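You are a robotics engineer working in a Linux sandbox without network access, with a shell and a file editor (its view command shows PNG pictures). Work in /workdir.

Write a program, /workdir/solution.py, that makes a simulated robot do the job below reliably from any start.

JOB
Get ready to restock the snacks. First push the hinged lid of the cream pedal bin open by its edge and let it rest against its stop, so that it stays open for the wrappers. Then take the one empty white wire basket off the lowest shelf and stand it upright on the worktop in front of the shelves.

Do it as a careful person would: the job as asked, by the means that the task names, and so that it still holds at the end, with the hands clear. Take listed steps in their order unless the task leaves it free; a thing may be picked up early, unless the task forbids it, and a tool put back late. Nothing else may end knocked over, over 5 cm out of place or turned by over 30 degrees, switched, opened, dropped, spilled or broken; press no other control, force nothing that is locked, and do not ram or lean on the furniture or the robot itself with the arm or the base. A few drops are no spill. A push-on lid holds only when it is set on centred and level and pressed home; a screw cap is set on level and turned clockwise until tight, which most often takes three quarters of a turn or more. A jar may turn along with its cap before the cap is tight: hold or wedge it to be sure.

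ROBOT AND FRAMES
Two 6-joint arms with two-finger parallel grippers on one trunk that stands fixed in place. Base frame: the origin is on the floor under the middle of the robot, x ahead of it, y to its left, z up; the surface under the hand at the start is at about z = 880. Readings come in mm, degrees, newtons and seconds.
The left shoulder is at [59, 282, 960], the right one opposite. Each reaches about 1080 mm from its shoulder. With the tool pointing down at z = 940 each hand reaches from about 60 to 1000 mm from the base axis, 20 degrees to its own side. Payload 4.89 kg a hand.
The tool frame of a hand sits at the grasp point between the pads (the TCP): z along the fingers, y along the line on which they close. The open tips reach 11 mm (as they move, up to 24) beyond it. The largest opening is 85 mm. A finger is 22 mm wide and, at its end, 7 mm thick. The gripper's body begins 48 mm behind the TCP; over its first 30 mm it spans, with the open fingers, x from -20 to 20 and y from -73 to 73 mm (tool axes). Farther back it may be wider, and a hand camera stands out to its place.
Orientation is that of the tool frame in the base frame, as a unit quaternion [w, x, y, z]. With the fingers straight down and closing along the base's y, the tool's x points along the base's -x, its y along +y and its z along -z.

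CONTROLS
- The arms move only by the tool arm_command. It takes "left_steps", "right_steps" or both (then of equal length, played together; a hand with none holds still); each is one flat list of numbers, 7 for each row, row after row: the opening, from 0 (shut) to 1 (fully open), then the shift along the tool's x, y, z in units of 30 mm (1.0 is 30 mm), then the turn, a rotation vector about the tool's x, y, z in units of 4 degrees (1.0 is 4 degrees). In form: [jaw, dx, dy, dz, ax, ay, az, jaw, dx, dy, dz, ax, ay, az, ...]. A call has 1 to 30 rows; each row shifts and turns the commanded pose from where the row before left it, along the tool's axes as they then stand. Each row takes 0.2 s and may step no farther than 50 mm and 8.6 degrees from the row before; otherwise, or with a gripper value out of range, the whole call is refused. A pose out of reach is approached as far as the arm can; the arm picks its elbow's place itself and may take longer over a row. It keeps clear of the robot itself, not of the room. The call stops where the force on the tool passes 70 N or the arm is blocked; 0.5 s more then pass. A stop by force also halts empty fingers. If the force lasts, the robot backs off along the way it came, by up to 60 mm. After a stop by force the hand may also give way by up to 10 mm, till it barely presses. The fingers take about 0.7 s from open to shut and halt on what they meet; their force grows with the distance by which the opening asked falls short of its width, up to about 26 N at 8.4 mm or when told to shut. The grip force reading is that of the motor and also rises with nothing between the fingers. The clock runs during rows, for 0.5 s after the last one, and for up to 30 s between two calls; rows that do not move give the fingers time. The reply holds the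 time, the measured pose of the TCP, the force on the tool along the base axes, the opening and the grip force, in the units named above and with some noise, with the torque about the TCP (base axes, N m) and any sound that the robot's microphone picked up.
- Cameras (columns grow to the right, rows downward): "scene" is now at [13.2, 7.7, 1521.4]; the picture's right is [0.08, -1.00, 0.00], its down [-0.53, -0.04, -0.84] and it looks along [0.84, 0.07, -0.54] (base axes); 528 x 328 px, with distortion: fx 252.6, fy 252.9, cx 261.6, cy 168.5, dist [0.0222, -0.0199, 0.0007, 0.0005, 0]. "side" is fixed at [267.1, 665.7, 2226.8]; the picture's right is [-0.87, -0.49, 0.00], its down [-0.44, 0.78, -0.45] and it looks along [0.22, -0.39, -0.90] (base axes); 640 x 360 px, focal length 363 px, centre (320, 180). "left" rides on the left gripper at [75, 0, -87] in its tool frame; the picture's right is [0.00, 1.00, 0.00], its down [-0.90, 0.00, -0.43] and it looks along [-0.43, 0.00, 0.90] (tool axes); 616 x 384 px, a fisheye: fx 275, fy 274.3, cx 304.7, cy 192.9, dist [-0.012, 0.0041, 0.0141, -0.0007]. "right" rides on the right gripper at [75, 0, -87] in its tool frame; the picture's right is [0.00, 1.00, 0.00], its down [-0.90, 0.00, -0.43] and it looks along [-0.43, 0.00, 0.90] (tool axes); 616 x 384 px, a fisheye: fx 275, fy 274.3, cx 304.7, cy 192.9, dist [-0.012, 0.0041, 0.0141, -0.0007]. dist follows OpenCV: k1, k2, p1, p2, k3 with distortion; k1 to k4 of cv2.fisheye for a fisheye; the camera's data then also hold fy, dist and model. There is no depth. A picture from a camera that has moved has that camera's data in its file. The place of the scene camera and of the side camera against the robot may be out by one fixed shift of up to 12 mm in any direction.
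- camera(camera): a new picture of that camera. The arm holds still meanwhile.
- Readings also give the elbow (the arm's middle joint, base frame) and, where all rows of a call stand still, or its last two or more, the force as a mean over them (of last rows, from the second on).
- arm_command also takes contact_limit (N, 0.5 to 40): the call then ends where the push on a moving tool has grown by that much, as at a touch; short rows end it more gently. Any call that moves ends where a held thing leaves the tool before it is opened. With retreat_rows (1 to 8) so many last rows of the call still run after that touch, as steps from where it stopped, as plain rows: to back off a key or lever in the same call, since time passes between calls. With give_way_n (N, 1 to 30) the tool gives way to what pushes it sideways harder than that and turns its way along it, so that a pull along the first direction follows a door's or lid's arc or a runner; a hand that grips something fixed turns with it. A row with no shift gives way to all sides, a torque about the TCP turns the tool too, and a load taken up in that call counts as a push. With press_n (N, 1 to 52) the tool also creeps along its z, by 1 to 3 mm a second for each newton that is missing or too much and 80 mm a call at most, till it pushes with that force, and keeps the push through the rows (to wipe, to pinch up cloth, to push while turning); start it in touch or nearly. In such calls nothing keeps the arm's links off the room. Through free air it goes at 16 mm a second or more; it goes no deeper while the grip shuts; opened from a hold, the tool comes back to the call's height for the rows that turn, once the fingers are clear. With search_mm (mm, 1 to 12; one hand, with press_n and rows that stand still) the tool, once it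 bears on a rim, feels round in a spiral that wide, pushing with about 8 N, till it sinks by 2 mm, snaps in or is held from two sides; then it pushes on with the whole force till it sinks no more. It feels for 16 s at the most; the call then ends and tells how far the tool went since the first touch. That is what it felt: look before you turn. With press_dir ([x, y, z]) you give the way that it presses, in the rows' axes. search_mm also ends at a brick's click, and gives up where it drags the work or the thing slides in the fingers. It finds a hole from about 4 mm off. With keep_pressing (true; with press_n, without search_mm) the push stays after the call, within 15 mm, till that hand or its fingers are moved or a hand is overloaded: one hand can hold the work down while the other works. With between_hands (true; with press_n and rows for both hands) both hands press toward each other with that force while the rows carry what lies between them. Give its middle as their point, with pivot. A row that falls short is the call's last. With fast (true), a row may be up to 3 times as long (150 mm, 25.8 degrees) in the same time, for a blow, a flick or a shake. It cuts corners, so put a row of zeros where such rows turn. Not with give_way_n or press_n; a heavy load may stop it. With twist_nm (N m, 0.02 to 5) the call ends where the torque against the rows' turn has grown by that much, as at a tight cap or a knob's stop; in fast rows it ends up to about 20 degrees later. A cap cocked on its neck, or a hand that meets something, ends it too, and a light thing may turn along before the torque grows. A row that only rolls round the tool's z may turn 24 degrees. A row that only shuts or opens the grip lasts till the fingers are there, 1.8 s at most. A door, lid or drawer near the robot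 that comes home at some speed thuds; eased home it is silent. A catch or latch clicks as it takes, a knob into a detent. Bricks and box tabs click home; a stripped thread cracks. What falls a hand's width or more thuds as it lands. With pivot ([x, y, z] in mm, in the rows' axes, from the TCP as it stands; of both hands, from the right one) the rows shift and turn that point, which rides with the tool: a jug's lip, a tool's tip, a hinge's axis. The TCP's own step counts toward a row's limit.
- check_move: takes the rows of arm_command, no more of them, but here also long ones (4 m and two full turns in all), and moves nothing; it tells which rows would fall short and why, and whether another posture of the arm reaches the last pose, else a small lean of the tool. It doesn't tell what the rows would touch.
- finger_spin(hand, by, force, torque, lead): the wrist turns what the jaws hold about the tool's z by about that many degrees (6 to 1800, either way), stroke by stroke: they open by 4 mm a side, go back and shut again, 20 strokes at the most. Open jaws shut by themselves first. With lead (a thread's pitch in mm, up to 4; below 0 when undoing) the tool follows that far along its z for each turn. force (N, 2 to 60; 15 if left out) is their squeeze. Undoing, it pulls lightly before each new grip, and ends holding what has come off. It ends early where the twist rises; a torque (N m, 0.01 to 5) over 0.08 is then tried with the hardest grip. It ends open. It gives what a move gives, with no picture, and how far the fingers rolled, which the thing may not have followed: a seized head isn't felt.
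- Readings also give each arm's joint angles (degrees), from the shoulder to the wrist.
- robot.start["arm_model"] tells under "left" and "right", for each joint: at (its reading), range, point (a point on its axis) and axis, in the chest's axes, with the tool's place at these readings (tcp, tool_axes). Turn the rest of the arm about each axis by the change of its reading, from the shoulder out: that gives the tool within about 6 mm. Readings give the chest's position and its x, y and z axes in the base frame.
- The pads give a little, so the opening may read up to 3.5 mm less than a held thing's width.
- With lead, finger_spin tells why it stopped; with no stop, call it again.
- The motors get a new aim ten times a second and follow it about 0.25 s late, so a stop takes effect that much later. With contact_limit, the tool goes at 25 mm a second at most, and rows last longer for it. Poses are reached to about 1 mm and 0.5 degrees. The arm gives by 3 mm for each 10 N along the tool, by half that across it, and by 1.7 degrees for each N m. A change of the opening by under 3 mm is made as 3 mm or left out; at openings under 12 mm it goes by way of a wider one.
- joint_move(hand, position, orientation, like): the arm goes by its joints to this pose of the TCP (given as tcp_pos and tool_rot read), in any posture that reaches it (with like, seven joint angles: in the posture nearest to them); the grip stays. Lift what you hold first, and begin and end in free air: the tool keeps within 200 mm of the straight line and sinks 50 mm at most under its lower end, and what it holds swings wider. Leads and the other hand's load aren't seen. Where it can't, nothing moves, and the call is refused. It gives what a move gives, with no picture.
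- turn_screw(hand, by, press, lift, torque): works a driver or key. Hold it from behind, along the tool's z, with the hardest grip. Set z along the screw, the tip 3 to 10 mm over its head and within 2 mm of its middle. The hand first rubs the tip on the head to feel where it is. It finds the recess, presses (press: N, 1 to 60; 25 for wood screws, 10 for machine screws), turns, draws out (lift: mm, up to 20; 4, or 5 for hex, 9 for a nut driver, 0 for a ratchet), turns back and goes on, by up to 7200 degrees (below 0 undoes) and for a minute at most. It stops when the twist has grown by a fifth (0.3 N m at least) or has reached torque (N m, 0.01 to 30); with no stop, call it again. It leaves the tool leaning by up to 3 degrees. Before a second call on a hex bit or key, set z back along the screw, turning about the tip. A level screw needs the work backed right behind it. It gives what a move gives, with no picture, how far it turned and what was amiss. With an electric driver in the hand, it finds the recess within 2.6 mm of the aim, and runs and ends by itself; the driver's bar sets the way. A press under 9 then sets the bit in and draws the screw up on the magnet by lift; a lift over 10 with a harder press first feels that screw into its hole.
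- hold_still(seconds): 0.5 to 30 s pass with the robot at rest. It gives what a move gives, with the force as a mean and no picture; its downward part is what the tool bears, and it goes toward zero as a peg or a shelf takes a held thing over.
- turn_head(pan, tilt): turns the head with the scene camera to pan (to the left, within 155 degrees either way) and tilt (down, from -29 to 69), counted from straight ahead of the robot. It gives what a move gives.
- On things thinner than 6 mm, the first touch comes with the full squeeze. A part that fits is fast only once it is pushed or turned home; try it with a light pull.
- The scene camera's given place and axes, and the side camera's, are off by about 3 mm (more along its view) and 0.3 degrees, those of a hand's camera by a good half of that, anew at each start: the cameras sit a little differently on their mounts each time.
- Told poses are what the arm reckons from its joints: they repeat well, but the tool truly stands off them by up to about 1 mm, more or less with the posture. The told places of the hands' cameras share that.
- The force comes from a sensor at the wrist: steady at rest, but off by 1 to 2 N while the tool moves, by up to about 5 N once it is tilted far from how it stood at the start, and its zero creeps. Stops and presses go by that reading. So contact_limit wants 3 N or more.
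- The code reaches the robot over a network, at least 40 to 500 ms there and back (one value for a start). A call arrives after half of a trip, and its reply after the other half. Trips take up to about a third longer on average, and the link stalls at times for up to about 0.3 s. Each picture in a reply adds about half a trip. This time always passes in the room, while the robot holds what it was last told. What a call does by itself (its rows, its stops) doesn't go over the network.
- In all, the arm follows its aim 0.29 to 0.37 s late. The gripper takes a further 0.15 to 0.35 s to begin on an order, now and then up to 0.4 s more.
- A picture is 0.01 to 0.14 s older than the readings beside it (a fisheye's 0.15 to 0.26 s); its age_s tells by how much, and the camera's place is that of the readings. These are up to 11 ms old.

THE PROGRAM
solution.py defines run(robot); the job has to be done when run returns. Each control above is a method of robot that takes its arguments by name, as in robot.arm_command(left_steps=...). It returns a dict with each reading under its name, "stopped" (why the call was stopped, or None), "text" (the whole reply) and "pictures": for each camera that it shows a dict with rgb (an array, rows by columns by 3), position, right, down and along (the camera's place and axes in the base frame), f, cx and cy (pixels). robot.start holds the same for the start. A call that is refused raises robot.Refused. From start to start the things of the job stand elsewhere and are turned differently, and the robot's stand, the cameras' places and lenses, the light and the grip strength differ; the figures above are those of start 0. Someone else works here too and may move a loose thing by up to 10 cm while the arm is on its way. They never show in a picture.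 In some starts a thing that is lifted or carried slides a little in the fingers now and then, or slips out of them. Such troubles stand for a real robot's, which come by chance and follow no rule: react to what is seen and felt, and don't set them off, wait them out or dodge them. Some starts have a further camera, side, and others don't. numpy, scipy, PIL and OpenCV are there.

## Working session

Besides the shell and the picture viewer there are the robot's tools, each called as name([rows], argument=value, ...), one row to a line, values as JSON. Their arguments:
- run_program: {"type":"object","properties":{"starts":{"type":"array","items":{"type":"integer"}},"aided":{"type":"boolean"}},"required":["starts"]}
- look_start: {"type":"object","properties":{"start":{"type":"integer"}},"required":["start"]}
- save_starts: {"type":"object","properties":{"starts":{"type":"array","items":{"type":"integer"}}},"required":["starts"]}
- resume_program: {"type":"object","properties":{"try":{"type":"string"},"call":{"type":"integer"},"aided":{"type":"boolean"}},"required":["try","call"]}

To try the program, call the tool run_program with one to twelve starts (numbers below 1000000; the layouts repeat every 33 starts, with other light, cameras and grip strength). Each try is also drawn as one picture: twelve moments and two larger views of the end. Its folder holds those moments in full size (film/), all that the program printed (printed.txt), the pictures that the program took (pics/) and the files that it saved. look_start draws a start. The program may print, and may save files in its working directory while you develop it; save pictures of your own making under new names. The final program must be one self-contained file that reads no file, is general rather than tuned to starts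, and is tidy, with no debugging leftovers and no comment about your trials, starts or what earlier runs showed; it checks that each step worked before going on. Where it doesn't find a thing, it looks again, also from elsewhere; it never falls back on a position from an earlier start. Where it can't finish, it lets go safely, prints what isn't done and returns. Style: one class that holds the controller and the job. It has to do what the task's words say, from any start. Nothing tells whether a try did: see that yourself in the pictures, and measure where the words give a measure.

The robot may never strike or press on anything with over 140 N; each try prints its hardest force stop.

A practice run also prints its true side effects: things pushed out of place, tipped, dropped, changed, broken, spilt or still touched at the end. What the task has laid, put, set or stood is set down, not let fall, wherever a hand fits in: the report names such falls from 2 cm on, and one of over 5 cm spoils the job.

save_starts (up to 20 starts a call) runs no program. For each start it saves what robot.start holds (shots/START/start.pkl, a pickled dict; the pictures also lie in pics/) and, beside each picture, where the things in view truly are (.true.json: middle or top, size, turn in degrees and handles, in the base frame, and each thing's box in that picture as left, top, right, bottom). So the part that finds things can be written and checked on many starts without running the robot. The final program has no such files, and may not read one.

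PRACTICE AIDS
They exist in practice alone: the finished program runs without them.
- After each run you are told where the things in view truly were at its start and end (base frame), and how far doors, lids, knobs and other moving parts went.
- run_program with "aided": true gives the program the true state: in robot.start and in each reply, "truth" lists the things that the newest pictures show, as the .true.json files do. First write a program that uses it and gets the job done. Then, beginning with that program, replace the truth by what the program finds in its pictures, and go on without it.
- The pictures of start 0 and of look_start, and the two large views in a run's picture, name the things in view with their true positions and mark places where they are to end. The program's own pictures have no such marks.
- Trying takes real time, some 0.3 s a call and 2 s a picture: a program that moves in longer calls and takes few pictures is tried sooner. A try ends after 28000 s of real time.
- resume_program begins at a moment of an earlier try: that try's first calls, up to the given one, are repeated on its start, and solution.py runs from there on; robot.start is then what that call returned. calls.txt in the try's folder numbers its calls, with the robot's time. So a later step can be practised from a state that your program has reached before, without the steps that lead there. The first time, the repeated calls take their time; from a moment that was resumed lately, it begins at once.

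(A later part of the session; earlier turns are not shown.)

run_program(starts=[23,16,25,11,5,6,30,19,18,22,14,7], aided=true)

```text
start 23: the program ran to its end; ended at 103 s after 40 calls; force stops 0; side effects: none; picture: runs/009_start23/film.png
truly, at the start (base frame, mm): pedal bin lid middle [710.0, 269.0, 1243.0], turned to -0.0 degrees (shut 0.0, open 94.0); fruit snack basket middle [1049.0, -63.0, 993.0], turned -93.0 degrees; pedal bin middle [710.0, 270.0, 1052.0], turned 0.0 degrees; pedal middle [710.0, 120.0, 919.0], turned to -0.0 degrees (shut 0.0, open 6.0); jar lid middle [850.0, -280.0, 972.0], turned -80.0 degrees; flour scoop middle [630.0, -550.0, 901.0], turned -70.0 degrees
truly, at the end (base frame, mm): pedal bin lid middle [710.0, 418.0, 1354.0], turned to 94.0 degrees (shut 0.0, open 94.0); fruit snack basket middle [814.0, -59.0, 955.0], turned -92.0 degrees; worktop in front of the shelves top [735.0, 150.0, 880.0], turned -90.0 degrees; pedal middle [710.0, 120.0, 919.0], turned to -0.0 degrees (shut 0.0, open 6.0); jar lid middle [850.0, -280.0, 972.0], turned -80.0 degrees; pedal bin middle [710.0, 270.0, 1052.0], turned 0.0 degrees; popping corn jar middle [850.0, -280.0, 927.0], turned -80.0 degrees; jar lid middle [1000.0, 107.0, 1041.0], turned -85.0 degrees; almond butter jar middle [1002.0, 107.0, 986.0], turned -85.0 degrees
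truly, parts that move: pedal bin lid turns from 0 (shut) to 94 (open) degrees: -0 at the start, -0 to 94 on the way, 94 at the end; pedal turns from 0 (shut) to 6 (open) degrees: -0 at the start, -0 to -0 on the way, -0 at the end; dial turns from 0 (shut) to 355 (open) degrees: 0 at the start, 0 to 0 on the way, 0 at the end; top right pantry counter drawer slides from 0 (shut) to 705 (open) mm: 0 at the start, 0 to 0 on the way, 0 at the end
] 0.4411576539497982
55.4 grip_basket<fetch_basket [944.0, -56.4, 1067.8] err [-0.  -0.4 -0.5] F [2.1, -0.2, -0.4] open 34.4  
57.9 set_jaws<grip_basket [944.1, -56.5, 1067.4] err  F [2.4, 0.0, 0.2] open 4.7  
   look 7 sight_basket<grip_basket TRUE bin [710.0, 270.0] 0.0 lid 94.0 rim [956.0, -59.0, 1064.0] -93.0 1
      fit_basket [ 958.3  -56.9 1067.    -2.5    0. ] 0.4736242487729355
61.1 set_jaws<release_basket [944.0, -56.4, 1068.3] err  F [1.9, -0.4, 0.1] open 34.1  
62.9 draw_back<watch_basket [853.5, -54.8, 1068.2] err [-0.5  0.4 -0.1] F [2.4, 0.2, -0.6] open 34.1  
64.4 watch_basket<fetch_basket [843.2, -54.5, 1157.7] err [-0.1  0.9  0.7] F [2.2, 0.0, -0.5] open 34.1  
   look 8 sight_basket<watch_basket TRUE bin [710.0, 270.0] 0.0 lid 94.0 rim [954.0, -59.0, 1063.0] -93.0 2
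      fit_basket [ 951.5  -55.8 1067.    -2.5    0. ] 0.39288014403778604
66.8 grip_basket<fetch_basket [877.2, -55.7, 1072.8] err [ 0.7 -0.9 -0.2] F [2.1, -0.1, 0.1] open 34.1  
   look 9 sight_basket<grip_basket TRUE bin [710.0, 270.0] 0.0 lid 94.0 rim [954.0, -59.0, 1063.0] -93.0 2
      fit_basket [ 957.8  -57.7 1065.5   -2.5    0. ] 0.5913899713709649
72.1 grip_basket<fetch_basket [957.3, -57.7, 1065.0] err [-0.5  0.  -0.5] F [1.5, -0.1, -0.2] open 34.1  
74.6 set_jaws<grip_basket [957.5, -57.8, 1064.5] err  F [2.3, -0.2, 0.0] open 4.3  
   look 10 sight_basket<grip_basket TRUE bin [710.0, 270.0] 0.0 lid 94.0 rim [956.0, -59.0, 1065.0] -93.0 1
      fit_basket [ 958.2  -56.7 1067.5   -2.8    0. ] 0.46100076943020496
80.7 carry_basket<fetch_basket [866.0, -56.2, 1072.3] err [0.7 0.4 1.3] F [3.2, -0.4, -2.4] open 4.3  
85.0 carry_basket<fetch_basket [799.7, -56.1, 1020.4] err [-0.6 -0.4  1.2] F [3.0, -0.9, 3.1] open 4.3  
91.0 carry_basket<fetch_basket [674.7, -55.4, 1016.2] err [ 1.3 -1.3 -2. ] F [3.6, 0.2, 2.1] open 4.7  
96.5 release_basket<fetch_basket [723.3, -55.7, 1027.5] err [-1.3  0.4  0.8] F [0.7, -0.8, 2.8] open 4.3  
99.8 set_jaws<release_basket [723.3, -55.7, 1027.5] err  F [2.2, 0.0, -0.2] open 34.1  
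101.5 draw_back<watch_basket [634.0, -54.9, 1025.8] err [ 0.7  0.  -1.7] F [2.9, -0.3, -0.1] open 34.1  
103.0 watch_basket<fetch_basket [612.4, -53.9, 1117.4] err [-0.9  0.4 -0.1] F [2.2, -0.3, -0.1] open 34.1  
   look 11 sight_basket<watch_basket TRUE bin [710.0, 270.0] 0.0 lid 94.0 rim [721.0, -57.0, 1028.0] -92.0 0
      fit_basket [ 723.   -54.2 1029.    -1.8    0. ] 0.6063763873352956
Done: the bin's lid is open and the empty basket stands on the worktop.

start 16: the program ran to its end; ended at 98 s after 32 calls; force stops 0; side effects: none; picture: runs/009_start16/film.png
truly, at the start (base frame, mm): pedal bin lid middle [660.0, 119.0, 1243.0], turned to -0.0 degrees (shut 0.0, open 94.0); fruit snack basket middle [1139.0, -197.0, 995.0], turned 96.0 degrees; worktop in front of the shelves top [685.0, 0.0, 880.0], turned -90.0 degrees; pedal bin middle [660.0, 120.0, 1052.0], turned 0.0 degrees; jar lid middle [800.0, -430.0, 972.0], turned -80.0 degrees; pedal middle [660.0, -30.0, 919.0], turned to -0.0 degrees (shut 0.0, open 6.0); kitchen scale tare button middle [764.0, 435.0, 899.0], slid to -0.0 (shut 0.0, open 2.0); popping corn jar middle [800.0, -430.0, 927.0], turned -80.0 degrees
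truly, at the end (base frame, mm): pedal bin lid middle [660.0, 268.0, 1354.0], turned to 94.0 degrees (shut 0.0, open 94.0); fruit snack basket middle [766.0, -200.0, 955.0], turned 94.0 degrees; worktop in front of the shelves top [685.0, 0.0, 880.0], turned -90.0 degrees; pedal middle [660.0, -30.0, 919.0], turned to -0.0 degrees (shut 0.0, open 6.0); jar lid middle [800.0, -430.0, 972.0], turned -80.0 degrees; pedal bin middle [660.0, 120.0, 1052.0], turned 0.0 degrees; popping corn jar middle [800.0, -430.0, 927.0], turned -80.0 degrees
truly, parts that move: pedal bin lid turns from 0 (shut) to 94 (open) degrees: -0 at the start, -0 to 94 on the way, 94 at the end; pedal turns from 0 (shut) to 6 (open) degrees: -0 at the start, -0 to -0 on the way, -0 at the end; kitchen scale tare button slides from 0 (shut) to 2 (open) mm: -0 at the start, -0 to -0 on the way, -0 at the end; dial turns from 0 (shut) to 355 (open) degrees: 0 at the start, 0 to 0 on the way, 0 at the end; top right pantry counter drawer slides from 0 (shut) to 705 (open) mm: 0 at the start, 0 to 0 on the way, 0 at the end
.   0.   0.] 0.3166839492091654
      fit_lid [-90.  94.] 0.7367173170690879
44.6 find_empty_basket<fetch_basket [594.3, -204.8, 1330.6] err [0.3 0.2 0.6] F [0.0, 2.3, 2.1] open 85.2  
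46.4 find_empty_basket<fetch_basket [664.4, -204.5, 1199.5] err [ 0.4  0.5 -0.5] F [-0.8, 2.2, 2.3] open 84.7  
   look 5 find_empty_basket<fetch_basket TRUE bin [660.0, 120.0] 0.0 lid 94.0 rim [1047.0, -206.0, 1068.0] 96.0 0
      fit_shelf [925.   1. 880.   0.   0.] 0.46746798428902653
      fit_basket [1053.  -202.8 1064.8    5.2    0. ] 0.5780617224217539
      colour_in 0.04467623680830002
49.8 grip_basket<fetch_basket [849.3, -203.8, 1070.6] err [-0.7 -1.1 -0.2] F [-1.4, 2.3, 2.3] open 33.6  
   look 6 sight_basket<grip_basket TRUE bin [660.0, 120.0] 0.0 lid 94.0 rim [1047.0, -206.0, 1068.0] 96.0 0
      fit_basket [1052.5 -205.  1067.     6.     0. ] 0.675336122895148
57.1 grip_basket<fetch_basket [983.1, -204.7, 1073.2] err [0.6 0.3 0.2] F [-0.1, 1.2, 1.6] open 33.6  
   look 7 sight_basket<grip_basket TRUE bin [660.0, 120.0] 0.0 lid 94.0 rim [1047.0, -206.0, 1068.0] 96.0 0
      fit_basket [1049.2 -204.5 1068.     5.2    0. ] 0.7096740479498714
61.7 grip_basket<fetch_basket [1048.5, -204.3, 1068.0] err [-0.8  0.2  0. ] F [-0.9, 2.3, 2.5] open 33.6  
64.2 set_jaws<grip_basket [1048.4, -204.2, 1068.5] err  F [-0.1, 1.9, 2.6] open 4.3  
   look 8 sight_basket<grip_basket TRUE bin [660.0, 120.0] 0.0 lid 94.0 rim [1047.0, -206.0, 1068.0] 95.0 0
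      fit_basket [1048.5 -204.5 1068.2    5.2    0. ] 0.4183672130700931
75.7 carry_basket<fetch_basket [817.0, -205.2, 1071.5] err [ 0.  -1.   0.5] F [-0.4, 1.2, 0.3] open 4.3  
80.0 carry_basket<fetch_basket [752.5, -202.6, 1021.2] err [0.4 1.6 2. ] F [0.3, 2.9, 6.3] open 4.3  
86.0 carry_basket<fetch_basket [625.4, -204.0, 1017.4] err [ 0.3  0.2 -0.8] F [-0.5, 1.6, 4.9] open 4.3  
91.5 release_basket<fetch_basket [675.5, -204.1, 1027.7] err [ 0.2 -0.1  1. ] F [1.2, 2.4, 8.0] open 4.8  
94.7 set_jaws<release_basket [675.7, -204.1, 1027.9] err  F [-0.4, 1.9, 2.2] open 34.1  
96.5 draw_back<watch_basket [585.3, -204.4, 1025.5] err [-0.4  0.3 -2.4] F [0.0, 1.4, 2.0] open 34.1  
98.0 watch_basket<fetch_basket [564.8, -204.1, 1118.0] err [-0.7  0.   0.3] F [-0.3, 1.2, 1.8] open 34.1  
   look 9 sight_basket<watch_basket TRUE bin [660.0, 120.0] 0.0 lid 94.0 rim [674.0, -206.0, 1028.0] 94.0 0
      fit_basket [ 676.8 -203.9 1028.     3.8    0. ] 0.6122282611196121
Done: the bin's lid is open and the empty basket stands on the worktop.

start 25: the program ran to its end; ended at 95 s after 32 calls; force stops 0; side effects: none; picture: runs/009_start25/film.png
truly, at the start (base frame, mm): pedal bin lid middle [610.0, 69.0, 1243.0], turned to -0.0 degrees (shut 0.0, open 94.0); fruit snack basket middle [1054.0, -263.0, 995.0], turned -93.0 degrees; worktop in front of the shelves top [635.0, -50.0, 880.0], turned -90.0 degrees; pedal bin middle [610.0, 70.0, 1052.0], turned 0.0 degrees; pedal middle [610.0, -80.0, 919.0], turned to -0.0 degrees (shut 0.0, open 6.0); jar lid middle [750.0, -480.0, 972.0], turned -80.0 degrees; kitchen scale tare button middle [714.0, 385.0, 899.0], slid to -0.0 (shut 0.0, open 2.0); popping corn jar middle [750.0, -480.0, 927.0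], turned -80.0 degrees
truly, at the end (base frame, mm): pedal bin lid middle [610.0, 218.0, 1354.0], turned to 94.0 degrees (shut 0.0, open 94.0); fruit snack basket middle [714.0, -261.0, 955.0], turned -92.0 degrees; worktop in front of the shelves top [635.0, -50.0, 880.0], turned -90.0 degrees; pedal middle [610.0, -80.0, 919.0], turned to -0.0 degrees (shut 0.0, open 6.0); jar lid middle [750.0, -480.0, 972.0], turned -80.0 degrees; pedal bin middle [610.0, 70.0, 1052.0], turned 0.0 degrees; popping corn jar middle [750.0, -480.0, 927.0], turned -80.0 degrees
truly, parts that move: pedal bin lid turns from 0 (shut) to 94 (open) degrees: -0 at the start, -0 to 94 on the way, 94 at the end; pedal turns from 0 (shut) to 6 (open) degrees: -0 at the start, -0 to -0 on the way, -0 at the end; kitchen scale tare button slides from 0 (shut) to 2 (open) mm: -0 at the start, -0 to -0 on the way, -0 at the end; dial turns from 0 (shut) to 355 (open) degrees: 0 at the start, 0 to 0 on the way, 0 at the end; top right pantry counter drawer slides from 0 (shut) to 705 (open) mm: 0 at the start, 0 to 0 on the way, 0 at the end
  fit_lid [-90.  94.] 0.7218172243753266
44.8 find_empty_basket<fetch_basket [530.0, -255.3, 1328.8] err [-0.1 -0.7 -1.2] F [-2.3, -2.5, -3.3] open 85.2  
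46.6 find_empty_basket<fetch_basket [598.6, -254.0, 1200.0] err [-1.5  0.9  0. ] F [-2.0, -3.2, -3.2] open 85.2  
   look 5 find_empty_basket<fetch_basket TRUE bin [610.0, 70.0] 0.0 lid 94.0 rim [962.0, -258.0, 1068.0] -93.0 0
      fit_shelf [875.  -51.  880.   -0.2   0. ] 0.47494416764576597
      fit_basket [ 968.6 -257.6 1065.2   -3.2    0. ] 0.5116100445432055
      colour_in 0.03203894942998886
49.9 grip_basket<fetch_basket [799.6, -257.3, 1071.2] err [ 0.5 -0.4 -0. ] F [-2.1, -3.5, -3.0] open 34.5  
   look 6 sight_basket<grip_basket TRUE bin [610.0, 70.0] 0.0 lid 94.0 rim [962.0, -258.0, 1068.0] -93.0 0
      fit_basket [ 965.1 -258.6 1068.2   -1.2    0. ] 0.6901226301110818
55.6 grip_basket<fetch_basket [895.7, -258.6, 1074.6] err [ 0.6 -0.3  0.3] F [-2.1, -3.5, -3.3] open 34.5  
   look 7 sight_basket<grip_basket TRUE bin [610.0, 70.0] 0.0 lid 94.0 rim [962.0, -258.0, 1068.0] -93.0 0
      fit_basket [ 963.8 -258.3 1068.    -3.2    0. ] 0.665118179423727
60.2 grip_basket<fetch_basket [963.6, -258.4, 1068.2] err [-0.2 -0.1  0.2] F [-2.6, -3.3, -3.6] open 34.5  
62.8 set_jaws<grip_basket [963.8, -258.4, 1068.0] err  F [-2.0, -3.3, -3.2] open 4.4  
   look 8 sight_basket<grip_basket TRUE bin [610.0, 70.0] 0.0 lid 94.0 rim [962.0, -259.0, 1069.0] -93.0 0
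      fit_basket [ 962.8 -256.8 1068.8   -2.2    0. ] 0.4730889080974713
72.8 carry_basket<fetch_basket [766.6, -257.3, 1070.7] err [ 0.5  0.2 -0.3] F [-2.0, -3.9, -4.9] open 4.4  
77.1 carry_basket<fetch_basket [700.1, -257.6, 1020.2] err [-1.1 -0.3  1. ] F [-1.0, -4.6, 0.0] open 4.4  
83.2 carry_basket<fetch_basket [574.7, -257.3, 1017.2] err [ 0.5 -0.6 -1. ] F [-0.8, -3.8, -1.8] open 4.4  
88.7 release_basket<fetch_basket [623.5, -257.7, 1027.4] err [-1.1 -0.2  0.7] F [-3.5, -3.7, 0.5] open 4.4  
91.9 set_jaws<release_basket [623.5, -257.7, 1027.5] err  F [-2.5, -3.3, -3.2] open 34.1  
93.7 draw_back<watch_basket [534.7, -257.7, 1026.0] err [ 1.2 -0.3 -1.5] F [-1.4, -3.8, -3.5] open 34.1  
95.3 watch_basket<fetch_basket [513.3, -256.6, 1117.5] err [-0.2  0.6  0.1] F [-1.7, -2.3, -3.2] open 34.1  
   look 9 sight_basket<watch_basket TRUE bin [610.0, 70.0] 0.0 lid 94.0 rim [621.0, -258.0, 1028.0] -92.0 0
      fit_basket [ 623.8 -256.9 1028.2   -1.8    0. ] 0.6013989785749685
Done: the bin's lid is open and the empty basket stands on the worktop.

start 11: the program ran to its end; ended at 94 s after 32 calls; force stops 0; side effects: none; picture: runs/009_start11/film.png
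truly, at the start (base frame, mm): pedal bin lid middle [560.0, 219.0, 1243.0], turned to -0.0 degrees (shut 0.0, open 94.0); fruit snack basket middle [974.0, -113.0, 995.0], turned -93.0 degrees; worktop in front of the shelves top [585.0, 100.0, 880.0], turned -90.0 degrees; jar lid middle [700.0, -330.0, 972.0], turned -80.0 degrees; pedal bin middle [560.0, 220.0, 1052.0], turned 0.0 degrees; popping corn jar middle [700.0, -330.0, 927.0], turned -80.0 degrees; pedal middle [560.0, 70.0, 919.0], turned to -0.0 degrees (shut 0.0, open 6.0)
truly, at the end (base frame, mm): pedal bin lid middle [560.0, 368.0, 1354.0], turned to 94.0 degrees (shut 0.0, open 94.0); fruit snack basket middle [664.0, -106.0, 955.0], turned -92.0 degrees; worktop in front of the shelves top [585.0, 100.0, 880.0], turned -90.0 degrees; pedal middle [560.0, 70.0, 919.0], turned to -0.0 degrees (shut 0.0, open 6.0); jar lid middle [700.0, -330.0, 972.0], turned -80.0 degrees; pedal bin middle [560.0, 220.0, 1052.0], turned 0.0 degrees; popping corn jar middle [700.0, -330.0, 927.0], turned -80.0 degrees; chopped peanut jar middle [878.0, 47.0, 1236.0], turned -90.0 degrees
truly, parts that move: pedal bin lid turns from 0 (shut) to 94 (open) degrees: -0 at the start, -0 to 94 on the way, 94 at the end; pedal turns from 0 (shut) to 6 (open) degrees: -0 at the start, -0 to -0 on the way, -0 at the end; dial turns from 0 (shut) to 355 (open) degrees: 0 at the start, 0 to 0 on the way, 0 at the end; top right pantry counter drawer slides from 0 (shut) to 705 (open) mm: 0 at the start, 0 to 0 on the way, 0 at the end
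146425
      fit_lid [-89.5  93.5] 0.5825465529252584
44.5 find_empty_basket<fetch_basket [499.3, -104.0, 1330.6] err [0.7 0.3 0.6] F [-2.8, -1.5, -0.2] open 84.7  
46.2 find_empty_basket<fetch_basket [568.4, -106.2, 1199.5] err [-0.1 -0.1 -0.5] F [-3.3, -1.8, -0.6] open 84.7  
   look 5 find_empty_basket<fetch_basket TRUE bin [560.0, 220.0] 0.0 lid 94.0 rim [882.0, -108.0, 1068.0] -93.0 0
      fit_shelf [828. 101. 880.  -1.   0.] 0.4437907843044179
      fit_basket [ 885.  -106.1 1066.    -3.5    0. ] 0.7120386143226757
      colour_in 0.030791068449616432
49.6 grip_basket<fetch_basket [749.6, -104.0, 1072.6] err [ 0.2 -0.3  0.6] F [-3.8, -1.2, -2.8] open 34.3  
   look 6 sight_basket<grip_basket TRUE bin [560.0, 220.0] 0.0 lid 94.0 rim [882.0, -108.0, 1068.0] -93.0 0
      fit_basket [ 884.6 -107.1 1068.5   -1.8    0. ] 0.776256835572922
54.1 grip_basket<fetch_basket [814.6, -106.0, 1074.3] err [-0.1 -0.1 -0.2] F [-3.9, -1.3, -3.0] open 34.3  
   look 7 sight_basket<grip_basket TRUE bin [560.0, 220.0] 0.0 lid 94.0 rim [882.0, -108.0, 1068.0] -93.0 0
      fit_basket [ 883.6 -106.3 1068.    -2.2    0. ] 0.735064955880467
59.0 grip_basket<fetch_basket [883.7, -105.7, 1068.0] err [0.1 0.6 0. ] F [-3.9, -1.8, -1.7] open 34.3  
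61.5 set_jaws<grip_basket [883.6, -105.8, 1067.5] err  F [-3.5, -1.9, -1.9] open 4.3  
   look 8 sight_basket<grip_basket TRUE bin [560.0, 220.0] 0.0 lid 94.0 rim [882.0, -109.0, 1068.0] -93.0 0
      fit_basket [ 882.4 -104.8 1069.2   -3.     0. ] 0.4824826540972874
70.5 carry_basket<fetch_basket [716.5, -103.6, 1072.5] err [ 0.1 -0.7  1.5] F [-2.5, -1.7, -5.0] open 4.3  
74.9 carry_basket<fetch_basket [650.7, -102.3, 1020.3] err [-0.8 -0.6  1.1] F [-1.9, -0.6, 1.1] open 4.3  
81.0 carry_basket<fetch_basket [525.2, -99.5, 1016.5] err [ 0.7  0.  -1.7] F [-2.1, -2.6, 0.8] open 4.3  
86.5 release_basket<fetch_basket [574.1, -99.5, 1027.2] err [-1.   0.9  0.5] F [-4.8, -2.8, 0.7] open 4.3  
90.2 set_jaws<release_basket [574.1, -99.5, 1027.3] err  F [-3.3, -1.4, -2.5] open 34.1  
91.9 draw_back<watch_basket [484.8, -99.4, 1025.4] err [ 0.7 -1.5 -1.9] F [-2.7, -2.4, -2.1] open 34.1  
93.5 watch_basket<fetch_basket [464.4, -97.0, 1117.0] err [ 0.3  0.6 -0.2] F [-3.1, -1.6, -0.5] open 34.1  
   look 9 sight_basket<watch_basket TRUE bin [560.0, 220.0] 0.0 lid 94.0 rim [572.0, -102.0, 1028.0] -92.0 0
      fit_basket [ 572.   -99.2 1029.8   -2.     0. ] 0.6592287826919836
Done: the bin's lid is open and the empty basket stands on the worktop.

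start 5: the program ran to its end; ended at 96 s after 31 calls; force stops 0; side effects: none; picture: runs/009_start5/film.png
truly, at the start (base frame, mm): pedal bin lid middle [710.0, 219.0, 1243.0], turned to -0.0 degrees (shut 0.0, open 94.0); fruit snack basket middle [1050.0, -114.0, 993.0], turned -93.0 degrees; worktop in front of the shelves top [735.0, 100.0, 880.0], turned -90.0 degrees; pedal bin middle [710.0, 220.0, 1052.0], turned 0.0 degrees; pedal middle [710.0, 70.0, 919.0], turned to -0.0 degrees (shut 0.0, open 6.0); jar lid middle [850.0, -330.0, 972.0], turned -80.0 degrees
truly, at the end (base frame, mm): pedal bin lid middle [710.0, 368.0, 1354.0], turned to 94.0 degrees (shut 0.0, open 94.0); fruit snack basket middle [826.0, -114.0, 955.0], turned -92.0 degrees; worktop in front of the shelves top [735.0, 100.0, 880.0], turned -90.0 degrees; pedal middle [710.0, 70.0, 919.0], turned to -0.0 degrees (shut 0.0, open 6.0); jar lid middle [850.0, -330.0, 972.0], turned -80.0 degrees; pedal bin middle [710.0, 220.0, 1052.0], turned 0.0 degrees; popping corn jar middle [850.0, -330.0, 927.0], turned -80.0 degrees; jar lid middle [1002.0, 57.0, 1041.0], turned -85.0 degrees
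truly, parts that move: pedal bin lid turns from 0 (shut) to 94 (open) degrees: -0 at the start, -0 to 94 on the way, 94 at the end; pedal turns from 0 (shut) to 6 (open) degrees: -0 at the start, -0 to -0 on the way, -0 at the end; dial turns from 0 (shut) to 355 (open) degrees: 0 at the start, 0 to 0 on the way, 0 at the end; top right pantry counter drawer slides from 0 (shut) to 705 (open) mm: 0 at the start, 0 to 0 on the way, 0 at the end
5  0.1] F [2.3, -3.0, -0.2] open 0.0  
46.5 read_lid<open_lid [511.9, 70.3, 1399.4] err [ 0.9 -0.7 -0.6] F [0.7, -2.2, -0.4] open 84.8  
   look 4 read_lid<open_lid TRUE bin [710.0, 220.0] 0.0 lid 94.0 rim [956.0, -109.0, 1063.0] -93.0 2
      fit_bin [706. 217. 880.   0.   0.] 0.3131684177621221
      fit_lid [-90.   93.5] 0.78921343626255
51.0 find_empty_basket<fetch_basket [651.2, -108.2, 1330.4] err [ 0.2 -0.2  0.4] F [0.1, -1.1, 0.3] open 84.8  
53.0 find_empty_basket<fetch_basket [720.9, -108.3, 1200.0] err [-0.1 -0.3  0. ] F [0.0, -1.7, 0.3] open 84.8  
   look 5 find_empty_basket<fetch_basket TRUE bin [710.0, 220.0] 0.0 lid 94.0 rim [956.0, -109.0, 1063.0] -93.0 2
      fit_shelf [975.  100.  880.   -0.2   0. ] 0.4850998457554919
      fit_basket [ 950.6 -106.1 1067.    -2.8    0. ] 0.5383104164975046
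      colour_in 0.03958691656589508
57.0 grip_basket<fetch_basket [875.2, -106.0, 1072.7] err [-0.4 -0.2 -0.3] F [-0.2, -1.7, 2.0] open 34.4  
   look 6 sight_basket<grip_basket TRUE bin [710.0, 220.0] 0.0 lid 94.0 rim [956.0, -109.0, 1063.0] -93.0 2
      fit_basket [ 946.1 -107.3 1067.    -4.5    0. ] 0.3989465238343144
62.6 grip_basket<fetch_basket [946.6, -107.8, 1067.5] err [ 0.5 -0.5  0.5] F [-0.1, -1.3, 1.0] open 34.4  
65.4 set_jaws<grip_basket [946.7, -107.8, 1067.0] err  F [0.6, -1.7, 0.8] open 4.3  
   look 7 sight_basket<grip_basket TRUE bin [710.0, 220.0] 0.0 lid 94.0 rim [957.0, -109.0, 1064.0] -92.0 1
      fit_basket [ 955.3 -108.1 1067.    -1.8    0. ] 0.37228095097841885
71.4 carry_basket<fetch_basket [865.8, -107.2, 1071.6] err [-0.3  0.2  0.6] F [0.7, -2.1, -1.2] open 4.3  
76.0 carry_basket<fetch_basket [800.4, -107.0, 1021.5] err [-0.8  0.2  2.3] F [1.7, 0.7, 4.0] open 4.9  
82.3 carry_basket<fetch_basket [674.7, -107.4, 1016.3] err [ 0.5 -0.8 -1.9] F [1.8, -1.4, 2.4] open 4.9  
88.1 release_basket<fetch_basket [724.0, -108.3, 1029.8] err [-0.6 -0.7  3.1] F [0.3, -4.2, 10.4] open 4.9  
91.5 set_jaws<release_basket [724.3, -108.2, 1030.1] err  F [0.0, -1.4, 0.8] open 34.0  
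93.5 draw_back<watch_basket [634.1, -106.8, 1027.0] err [-0.2  0.2 -3.1] F [0.7, -1.5, 0.4] open 34.0  
95.4 watch_basket<fetch_basket [613.8, -108.1, 1119.3] err [-0.2 -0.3 -0.5] F [0.3, -1.6, 0.4] open 34.0  
   look 8 sight_basket<watch_basket TRUE bin [710.0, 220.0] 0.0 lid 94.0 rim [734.0, -110.0, 1028.0] -92.0 0
      fit_basket [ 735.1 -107.8 1028.8   -2.2    0. ] 0.6423145879915397
Done: the bin's lid is open and the empty basket stands on the worktop.

start 6: the program ran to its end; ended at 149 s after 71 calls; force stops 0; side effects: none; picture: runs/009_start6/film.png
truly, at the start (base frame, mm): pedal bin lid middle [660.0, 269.0, 1243.0], turned to -0.0 degrees (shut 0.0, open 94.0); fruit snack basket middle [1010.0, -63.0, 995.0], turned -93.0 degrees; pedal bin middle [660.0, 270.0, 1052.0], turned 0.0 degrees; pedal middle [660.0, 120.0, 919.0], turned to -0.0 degrees (shut 0.0, open 6.0); jar lid middle [800.0, -280.0, 972.0], turned -80.0 degrees; popping corn jar middle [800.0, -280.0, 927.0], turned -80.0 degrees; flour scoop middle [580.0, -550.0, 901.0], turned -70.0 degrees
truly, at the end (base frame, mm): pedal bin lid middle [660.0, 418.0, 1354.0], turned to 94.0 degrees (shut 0.0, open 94.0); fruit snack basket middle [1038.0, -71.0, 995.0], turned -92.0 degrees; worktop in front of the shelves top [685.0, 150.0, 880.0], turned -90.0 degrees; jar lid middle [800.0, -280.0, 972.0], turned -80.0 degrees; pedal middle [660.0, 120.0, 919.0], turned to -0.0 degrees (shut 0.0, open 6.0); popping corn jar middle [800.0, -280.0, 927.0], turned -80.0 degrees; chopped peanut jar middle [978.0, 97.0, 1236.0], turned -90.0 degrees; jar lid middle [960.0, 107.0, 1041.0], turned -86.0 degrees; wooden jar lid middle [978.0, 97.0,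 1286.0], turned -90.0 degrees; almond jar middle [1055.0, -89.0, 1259.0], turned -90.0 degrees; almond butter jar middle [962.0, 107.0, 986.0], turned -86.0 degrees; gummy worm jar middle [1050.0, 28.0, 1258.0], turned -90.0 degrees; jar lid middle [960.0, 188.0, 1040.0], turned -89.0 degrees; wooden jar lid middle [1055.0, -89.0, 1332.0], turned -90.0 degrees; pedal bin middle [660.0, 270.0, 1052.0], turned 0.0 degrees; dial middle [970.0, -290.0, 928.0], turned to 0.0 degrees (shut 0.0, open 355.0)
truly, parts that move: pedal bin lid turns from 0 (shut) to 94 (open) degrees: -0 at the start, -0 to 94 on the way, 94 at the end; pedal turns from 0 (shut) to 6 (open) degrees: -0 at the start, -0 to -0 on the way, -0 at the end; dial turns from 0 (shut) to 355 (open) degrees: 0 at the start, 0 to 0 on the way, 0 at the end
0. ] 0.5769808678637224
115.5 grip_basket<fetch_basket [949.6, -67.3, 1068.8] err [-0.2  0.2 -0.5] F [2.0, 0.6, -0.3] open 34.0  
118.0 set_jaws<grip_basket [949.7, -67.3, 1068.4] err  F [2.4, 0.9, -0.5] open 4.4  
   look 18 sight_basket<grip_basket TRUE bin [660.0, 270.0] 0.0 lid 94.0 rim [946.0, -68.0, 1069.0] -92.0 0
      fit_basket [ 969.5  -72.4 1067.2   -2.2    0. ] 0.3291126206141013
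121.6 set_jaws<release_basket [949.9, -67.3, 1069.3] err  F [1.5, 0.4, -0.4] open 34.0  
123.5 draw_back<watch_basket [831.9, -67.4, 1069.5] err [-0.2 -0.7  0.2] F [2.1, 0.5, -0.7] open 34.0  
125.8 watch_basket<fetch_basket [793.1, -70.5, 1157.7] err [1.1 1.1 0.5] F [1.4, 0.8, -0.7] open 34.0  
   look 19 sight_basket<watch_basket TRUE bin [660.0, 270.0] 0.0 lid 94.0 rim [946.0, -68.0, 1068.0] -92.0 0
      fit_basket [ 945.8  -66.8 1069.8   -1.8    0. ] 0.7167324387070204
129.0 grip_basket<fetch_basket [846.2, -67.0, 1075.4] err [-0.9 -0.6 -0.3] F [2.3, 0.1, -1.3] open 34.0  
   look 20 sight_basket<grip_basket TRUE bin [660.0, 270.0] 0.0 lid 94.0 rim [946.0, -68.0, 1068.0] -92.0 0
      fit_basket [ 944.8  -66.8 1070.8   -1.2    0. ] 0.7676515852424135
132.0 grip_basket<fetch_basket [874.5, -66.6, 1076.2] err [-0.3 -0.1 -0.5] F [1.8, 1.0, -0.5] open 34.0  
   look 21 sight_basket<grip_basket TRUE bin [660.0, 270.0] 0.0 lid 94.0 rim [946.0, -68.0, 1068.0] -92.0 0
      fit_basket [ 943.8  -66.4 1071.2   -1.5    0. ] 0.7086118374260878
136.7 grip_basket<fetch_basket [944.1, -66.3, 1072.1] err [0.3 0.1 0.8] F [2.1, 0.9, -0.3] open 34.0  
139.2 set_jaws<grip_basket [944.3, -66.3, 1071.6] err  F [2.6, 0.9, -0.2] open 4.4  
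   look 22 sight_basket<grip_basket TRUE bin [660.0, 270.0] 0.0 lid 94.0 rim [947.0, -68.0, 1071.0] -92.0 1
      fit_basket [ 972.5  -72.7 1067.2    3.     0. ] 0.34123026996153366
142.6 set_jaws<release_basket [944.2, -66.3, 1071.7] err  F [1.9, 1.5, 0.1] open 34.0  
144.5 draw_back<watch_basket [832.4, -65.7, 1071.6] err [ 0.3  0.5 -0.1] F [2.5, 0.7, -0.3] open 34.0  
146.8 watch_basket<fetch_basket [792.1, -71.0, 1157.8] err [0.1 1.  0.5] F [1.1, 0.7, -0.4] open 34.0  
   look 23 sight_basket<watch_basket TRUE bin [660.0, 270.0] 0.0 lid 94.0 rim [945.0, -68.0, 1068.0] -92.0 0
      fit_basket [ 945.3  -66.4 1070.2   -2.     0. ] 0.7333360862625206
149.4 draw_back<let_go [693.6, -87.6, 1157.9] err [0.1 0.1 0.1] F [1.4, 1.3, -0.1] open 34.0  
Not done: the basket does not stand on the worktop. Reason: the basket is not seen to stand on the worktop.

start 30: the program ran to its end; ended at 94 s after 32 calls; force stops 0; side effects: none; picture: runs/009_start30/film.png
truly, at the start (base frame, mm): pedal bin lid middle [560.0, 119.0, 1243.0], turned to -0.0 degrees (shut 0.0, open 94.0); fruit snack basket middle [977.0, -213.0, 995.0], turned -93.0 degrees; worktop in front of the shelves top [585.0, 0.0, 880.0], turned -90.0 degrees; jar lid middle [700.0, -430.0, 972.0], turned -80.0 degrees; pedal bin middle [560.0, 120.0, 1052.0], turned 0.0 degrees; popping corn jar middle [700.0, -430.0, 927.0], turned -80.0 degrees; pedal middle [560.0, -30.0, 919.0], turned to -0.0 degrees (shut 0.0, open 6.0); chopped peanut jar middle [878.0, -53.0, 1236.0], turned -90.0 degrees; wooden jar lid middle [878.0, -53.0, 1286.0], turned -90.0 degrees; almond jar middle [955.0, -239.0, 1259.0], turned -90.0 degrees
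truly, at the end (base frame, mm): pedal bin lid middle [560.0, 268.0, 1354.0], turned to 94.0 degrees (shut 0.0, open 94.0); fruit snack basket middle [662.0, -208.0, 955.0], turned -91.0 degrees; worktop in front of the shelves top [585.0, 0.0, 880.0], turned -90.0 degrees; pedal middle [560.0, -30.0, 919.0], turned to -0.0 degrees (shut 0.0, open 6.0); jar lid middle [700.0, -430.0, 972.0], turned -80.0 degrees; pedal bin middle [560.0, 120.0, 1052.0], turned 0.0 degrees; popping corn jar middle [700.0, -430.0, 927.0], turned -80.0 degrees
truly, parts that move: pedal bin lid turns from 0 (shut) to 94 (open) degrees: -0 at the start, -0 to 94 on the way, 94 at the end; pedal turns from 0 (shut) to 6 (open) degrees: -0 at the start, -0 to -0 on the way, -0 at the end; dial turns from 0 (shut) to 355 (open) degrees: 0 at the start, 0 to 0 on the way, 0 at the end; top right pantry counter drawer slides from 0 (shut) to 705 (open) mm: 0 at the start, 0 to 0 on the way, 0 at the end
 fit_lid [-90.  94.] 0.8084635614129014
44.6 find_empty_basket<fetch_basket [486.4, -208.5, 1330.6] err [-0.4 -1.2  0.6] F [-1.5, -0.4, -1.8] open 85.0  
46.4 find_empty_basket<fetch_basket [556.4, -205.6, 1199.6] err [-0.4  0.8 -0.4] F [-1.7, -0.8, -2.0] open 85.0  
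   look 5 find_empty_basket<fetch_basket TRUE bin [560.0, 120.0] 0.0 lid 94.0 rim [885.0, -208.0, 1068.0] -93.0 0
      fit_shelf [827.    1.  880.   -0.5   0. ] 0.4683909120465105
      fit_basket [ 894.2 -208.2 1063.5   -2.2    0. ] 0.667609436646886
      colour_in 0.06438308954238892
49.9 grip_basket<fetch_basket [750.6, -207.0, 1069.9] err [ 0.4 -0.1  0.4] F [-1.3, 0.0, -2.0] open 33.5  
   look 6 sight_basket<grip_basket TRUE bin [560.0, 120.0] 0.0 lid 94.0 rim [885.0, -208.0, 1068.0] -93.0 0
      fit_basket [ 890.7 -209.9 1066.8   -2.5    0. ] 0.7983340331640774
54.8 grip_basket<fetch_basket [820.6, -209.9, 1072.9] err [-0.1 -0.6  0.2] F [-1.2, -0.3, -2.3] open 33.5  
   look 7 sight_basket<grip_basket TRUE bin [560.0, 120.0] 0.0 lid 94.0 rim [885.0, -208.0, 1068.0] -93.0 0
      fit_basket [ 888.8 -209.9 1067.    -2.2    0. ] 0.7648635687802786
59.6 grip_basket<fetch_basket [889.1, -210.0, 1067.0] err [ 0.3 -0.1  0. ] F [-1.8, 0.1, -2.5] open 33.5  
62.2 set_jaws<grip_basket [889.3, -210.1, 1066.5] err  F [-1.8, -0.1, -2.1] open 3.9  
   look 8 sight_basket<grip_basket TRUE bin [560.0, 120.0] 0.0 lid 94.0 rim [885.0, -209.0, 1069.0] -93.0 0
      fit_basket [ 887.4 -207.5 1068.5   -2.8    0. ] 0.47820886069173163
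71.5 carry_basket<fetch_basket [716.7, -208.6, 1071.4] err [-0.5 -0.   0.4] F [0.0, 0.0, -4.4] open 4.3  
75.8 carry_basket<fetch_basket [651.7, -208.2, 1020.2] err [-0.5 -0.2  1. ] F [-0.2, -1.0, -0.3] open 4.3  
81.9 carry_basket<fetch_basket [525.1, -206.5, 1016.8] err [-0.1  0.4 -1.4] F [0.6, 0.3, -1.2] open 4.3  
87.5 release_basket<fetch_basket [574.4, -206.8, 1026.1] err [-0.6  0.1 -0.6] F [-1.5, -0.2, -4.6] open 4.3  
90.1 set_jaws<release_basket [574.4, -206.8, 1026.1] err  F [-1.6, -0.2, -2.6] open 33.9  
91.9 draw_back<watch_basket [484.5, -206.2, 1026.2] err [ 0.1 -0.2  0.1] F [-0.7, -0.1, -2.2] open 33.9  
93.5 watch_basket<fetch_basket [464.7, -206.5, 1116.7] err [ 0.3 -0.7  0.6] F [-0.7, -0.1, -2.6] open 33.9  
   look 9 sight_basket<watch_basket TRUE bin [560.0, 120.0] 0.0 lid 94.0 rim [570.0, -206.0, 1028.0] -91.0 0
      fit_basket [ 572.7 -205.  1028.    -1.     0. ] 0.6767046273764245
Done: the bin's lid is open and the empty basket stands on the worktop.

start 19: the program ran to its end; ended at 161 s after 67 calls; force stops 0; side effects: none; picture: runs/009_start19/film.png
truly, at the start (base frame, mm): pedal bin lid middle [610.0, 269.0, 1243.0], turned to -0.0 degrees (shut 0.0, open 94.0); fruit snack basket middle [954.0, -63.0, 993.0], turned -92.0 degrees; worktop in front of the shelves top [635.0, 150.0, 880.0], turned -90.0 degrees; jar lid middle [750.0, -280.0, 972.0], turned -80.0 degrees; pedal bin middle [610.0, 270.0, 1052.0], turned 0.0 degrees; popping corn jar middle [750.0, -280.0, 927.0], turned -80.0 degrees; pedal middle [610.0, 120.0, 919.0], turned to -0.0 degrees (shut 0.0, open 6.0); flour scoop middle [530.0, -550.0, 901.0], turned -70.0 degrees
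truly, at the end (base frame, mm): pedal bin lid middle [610.0, 418.0, 1354.0], turned to 94.0 degrees (shut 0.0, open 94.0); fruit snack basket middle [717.0, -60.0, 955.0], turned -91.0 degrees; worktop in front of the shelves top [635.0, 150.0, 880.0], turned -90.0 degrees; pedal middle [610.0, 120.0, 919.0], turned to -0.0 degrees (shut 0.0, open 6.0); jar lid middle [750.0, -280.0, 972.0], turned -80.0 degrees; popping corn jar middle [750.0, -280.0, 927.0], turned -80.0 degrees; pedal bin middle [610.0, 270.0, 1052.0], turned 0.0 degrees; jar lid middle [907.0, 107.0, 1041.0], turned -85.0 degrees
truly, parts that move: pedal bin lid turns from 0 (shut) to 94 (open) degrees: -0 at the start, -0 to 94 on the way, 94 at the end; pedal turns from 0 (shut) to 6 (open) degrees: -0 at the start, -0 to -0 on the way, -0 at the end; dial turns from 0 (shut) to 355 (open) degrees: 0 at the start, 0 to 0 on the way, 0 at the end; top right pantry counter drawer slides from 0 (shut) to 705 (open) mm: 0 at the start, 0 to 0 on the way, 0 at the end
basket<fetch_basket [748.1, -29.7, 1076.0] err [ 0.6 -1.1 -0.5] F [0.3, -4.6, -2.5] open 34.0  
   look 18 sight_basket<grip_basket TRUE bin [610.0, 270.0] 0.0 lid 94.0 rim [859.0, -60.0, 1063.0] -92.0 2
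      fit_basket [ 850.6  -56.8 1065.5    4.8    0. ] 0.3400515673508897
115.0 grip_basket<fetch_basket [780.7, -55.8, 1071.2] err [ 0.1  0.7 -0.3] F [0.0, -4.4, -2.3] open 34.0  
   look 19 sight_basket<grip_basket TRUE bin [610.0, 270.0] 0.0 lid 94.0 rim [859.0, -60.0, 1063.0] -92.0 2
      fit_basket [ 822.5  -25.7 1070.5   -6.5    0. ] 0.3507020034476517
118.8 grip_basket<fetch_basket [752.0, -25.3, 1077.0] err [-0.5  0.1  0.5] F [0.3, -4.6, -2.1] open 34.0  
   look 20 sight_basket<grip_basket TRUE bin [610.0, 270.0] 0.0 lid 94.0 rim [859.0, -60.0, 1063.0] -92.0 2
      fit_basket [ 864.9  -62.3 1063.    -2.2    0. ] 0.6068470058479605
123.3 grip_basket<fetch_basket [795.3, -61.2, 1069.2] err [0.4 0.8 0.2] F [-0.1, -4.2, -2.0] open 34.0  
   look 21 sight_basket<grip_basket TRUE bin [610.0, 270.0] 0.0 lid 94.0 rim [859.0, -60.0, 1063.0] -92.0 2
      fit_basket [ 859.8  -61.  1064.    -1.5    0. ] 0.47902026916715884
128.3 grip_basket<fetch_basket [859.1, -62.1, 1063.9] err [-0.7 -1.1 -0.1] F [0.2, -4.5, -2.0] open 34.0  
130.9 set_jaws<grip_basket [860.2, -62.0, 1063.9] err  F [0.1, -4.7, -2.1] open 4.4  
   look 22 sight_basket<grip_basket TRUE bin [610.0, 270.0] 0.0 lid 94.0 rim [859.0, -60.0, 1064.0] -92.0 1
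      fit_basket [ 857.3  -61.2 1065.5   -8.2    0. ] 0.2750196431784406
137.0 carry_basket<fetch_basket [768.4, -61.4, 1071.9] err [-0.7  0.2  0.9] F [0.2, -4.9, -3.5] open 4.4  
141.4 carry_basket<fetch_basket [704.0, -61.2, 1020.9] err [-0.2  0.1  1.7] F [1.7, -4.4, 0.9] open 4.4  
147.5 carry_basket<fetch_basket [576.9, -60.6, 1017.6] err [-0.3  0.2 -0.6] F [1.8, -4.7, -1.1] open 4.4  
153.2 release_basket<fetch_basket [625.4, -60.5, 1027.5] err [-1.4  0.3  0.8] F [-1.4, -4.9, 3.6] open 4.4  
156.6 set_jaws<release_basket [625.3, -60.5, 1027.6] err  F [0.2, -4.7, -1.9] open 34.0  
158.5 draw_back<watch_basket [536.4, -60.5, 1025.9] err [ 1.1 -0.  -1.7] F [0.7, -4.6, -2.3] open 34.0  
160.2 watch_basket<fetch_basket [514.6, -60.1, 1116.9] err [-0.8 -0.1 -0.6] F [1.0, -4.0, -2.2] open 34.0  
   look 23 sight_basket<watch_basket TRUE bin [610.0, 270.0] 0.0 lid 94.0 rim [624.0, -58.0, 1028.0] -91.0 0
      fit_basket [ 628.6  -58.7 1026.    -1.2    0. ] 0.5380450588920239
Done: the bin's lid is open and the empty basket stands on the worktop.

start 18: the program ran to its end; ended at 101 s after 33 calls; force stops 0; side effects: none; picture: runs/009_start18/film.png
truly, at the start (base frame, mm): pedal bin lid middle [660.0, 219.0, 1243.0], turned to -0.0 degrees (shut 0.0, open 94.0); fruit snack basket middle [1048.0, -118.0, 995.0], turned 90.0 degrees; pedal bin middle [660.0, 220.0, 1052.0], turned 0.0 degrees; jar lid middle [800.0, -330.0, 972.0], turned -80.0 degrees; pedal middle [660.0, 70.0, 919.0], turned to -0.0 degrees (shut 0.0, open 6.0); popping corn jar middle [800.0, -330.0, 927.0], turned -80.0 degrees
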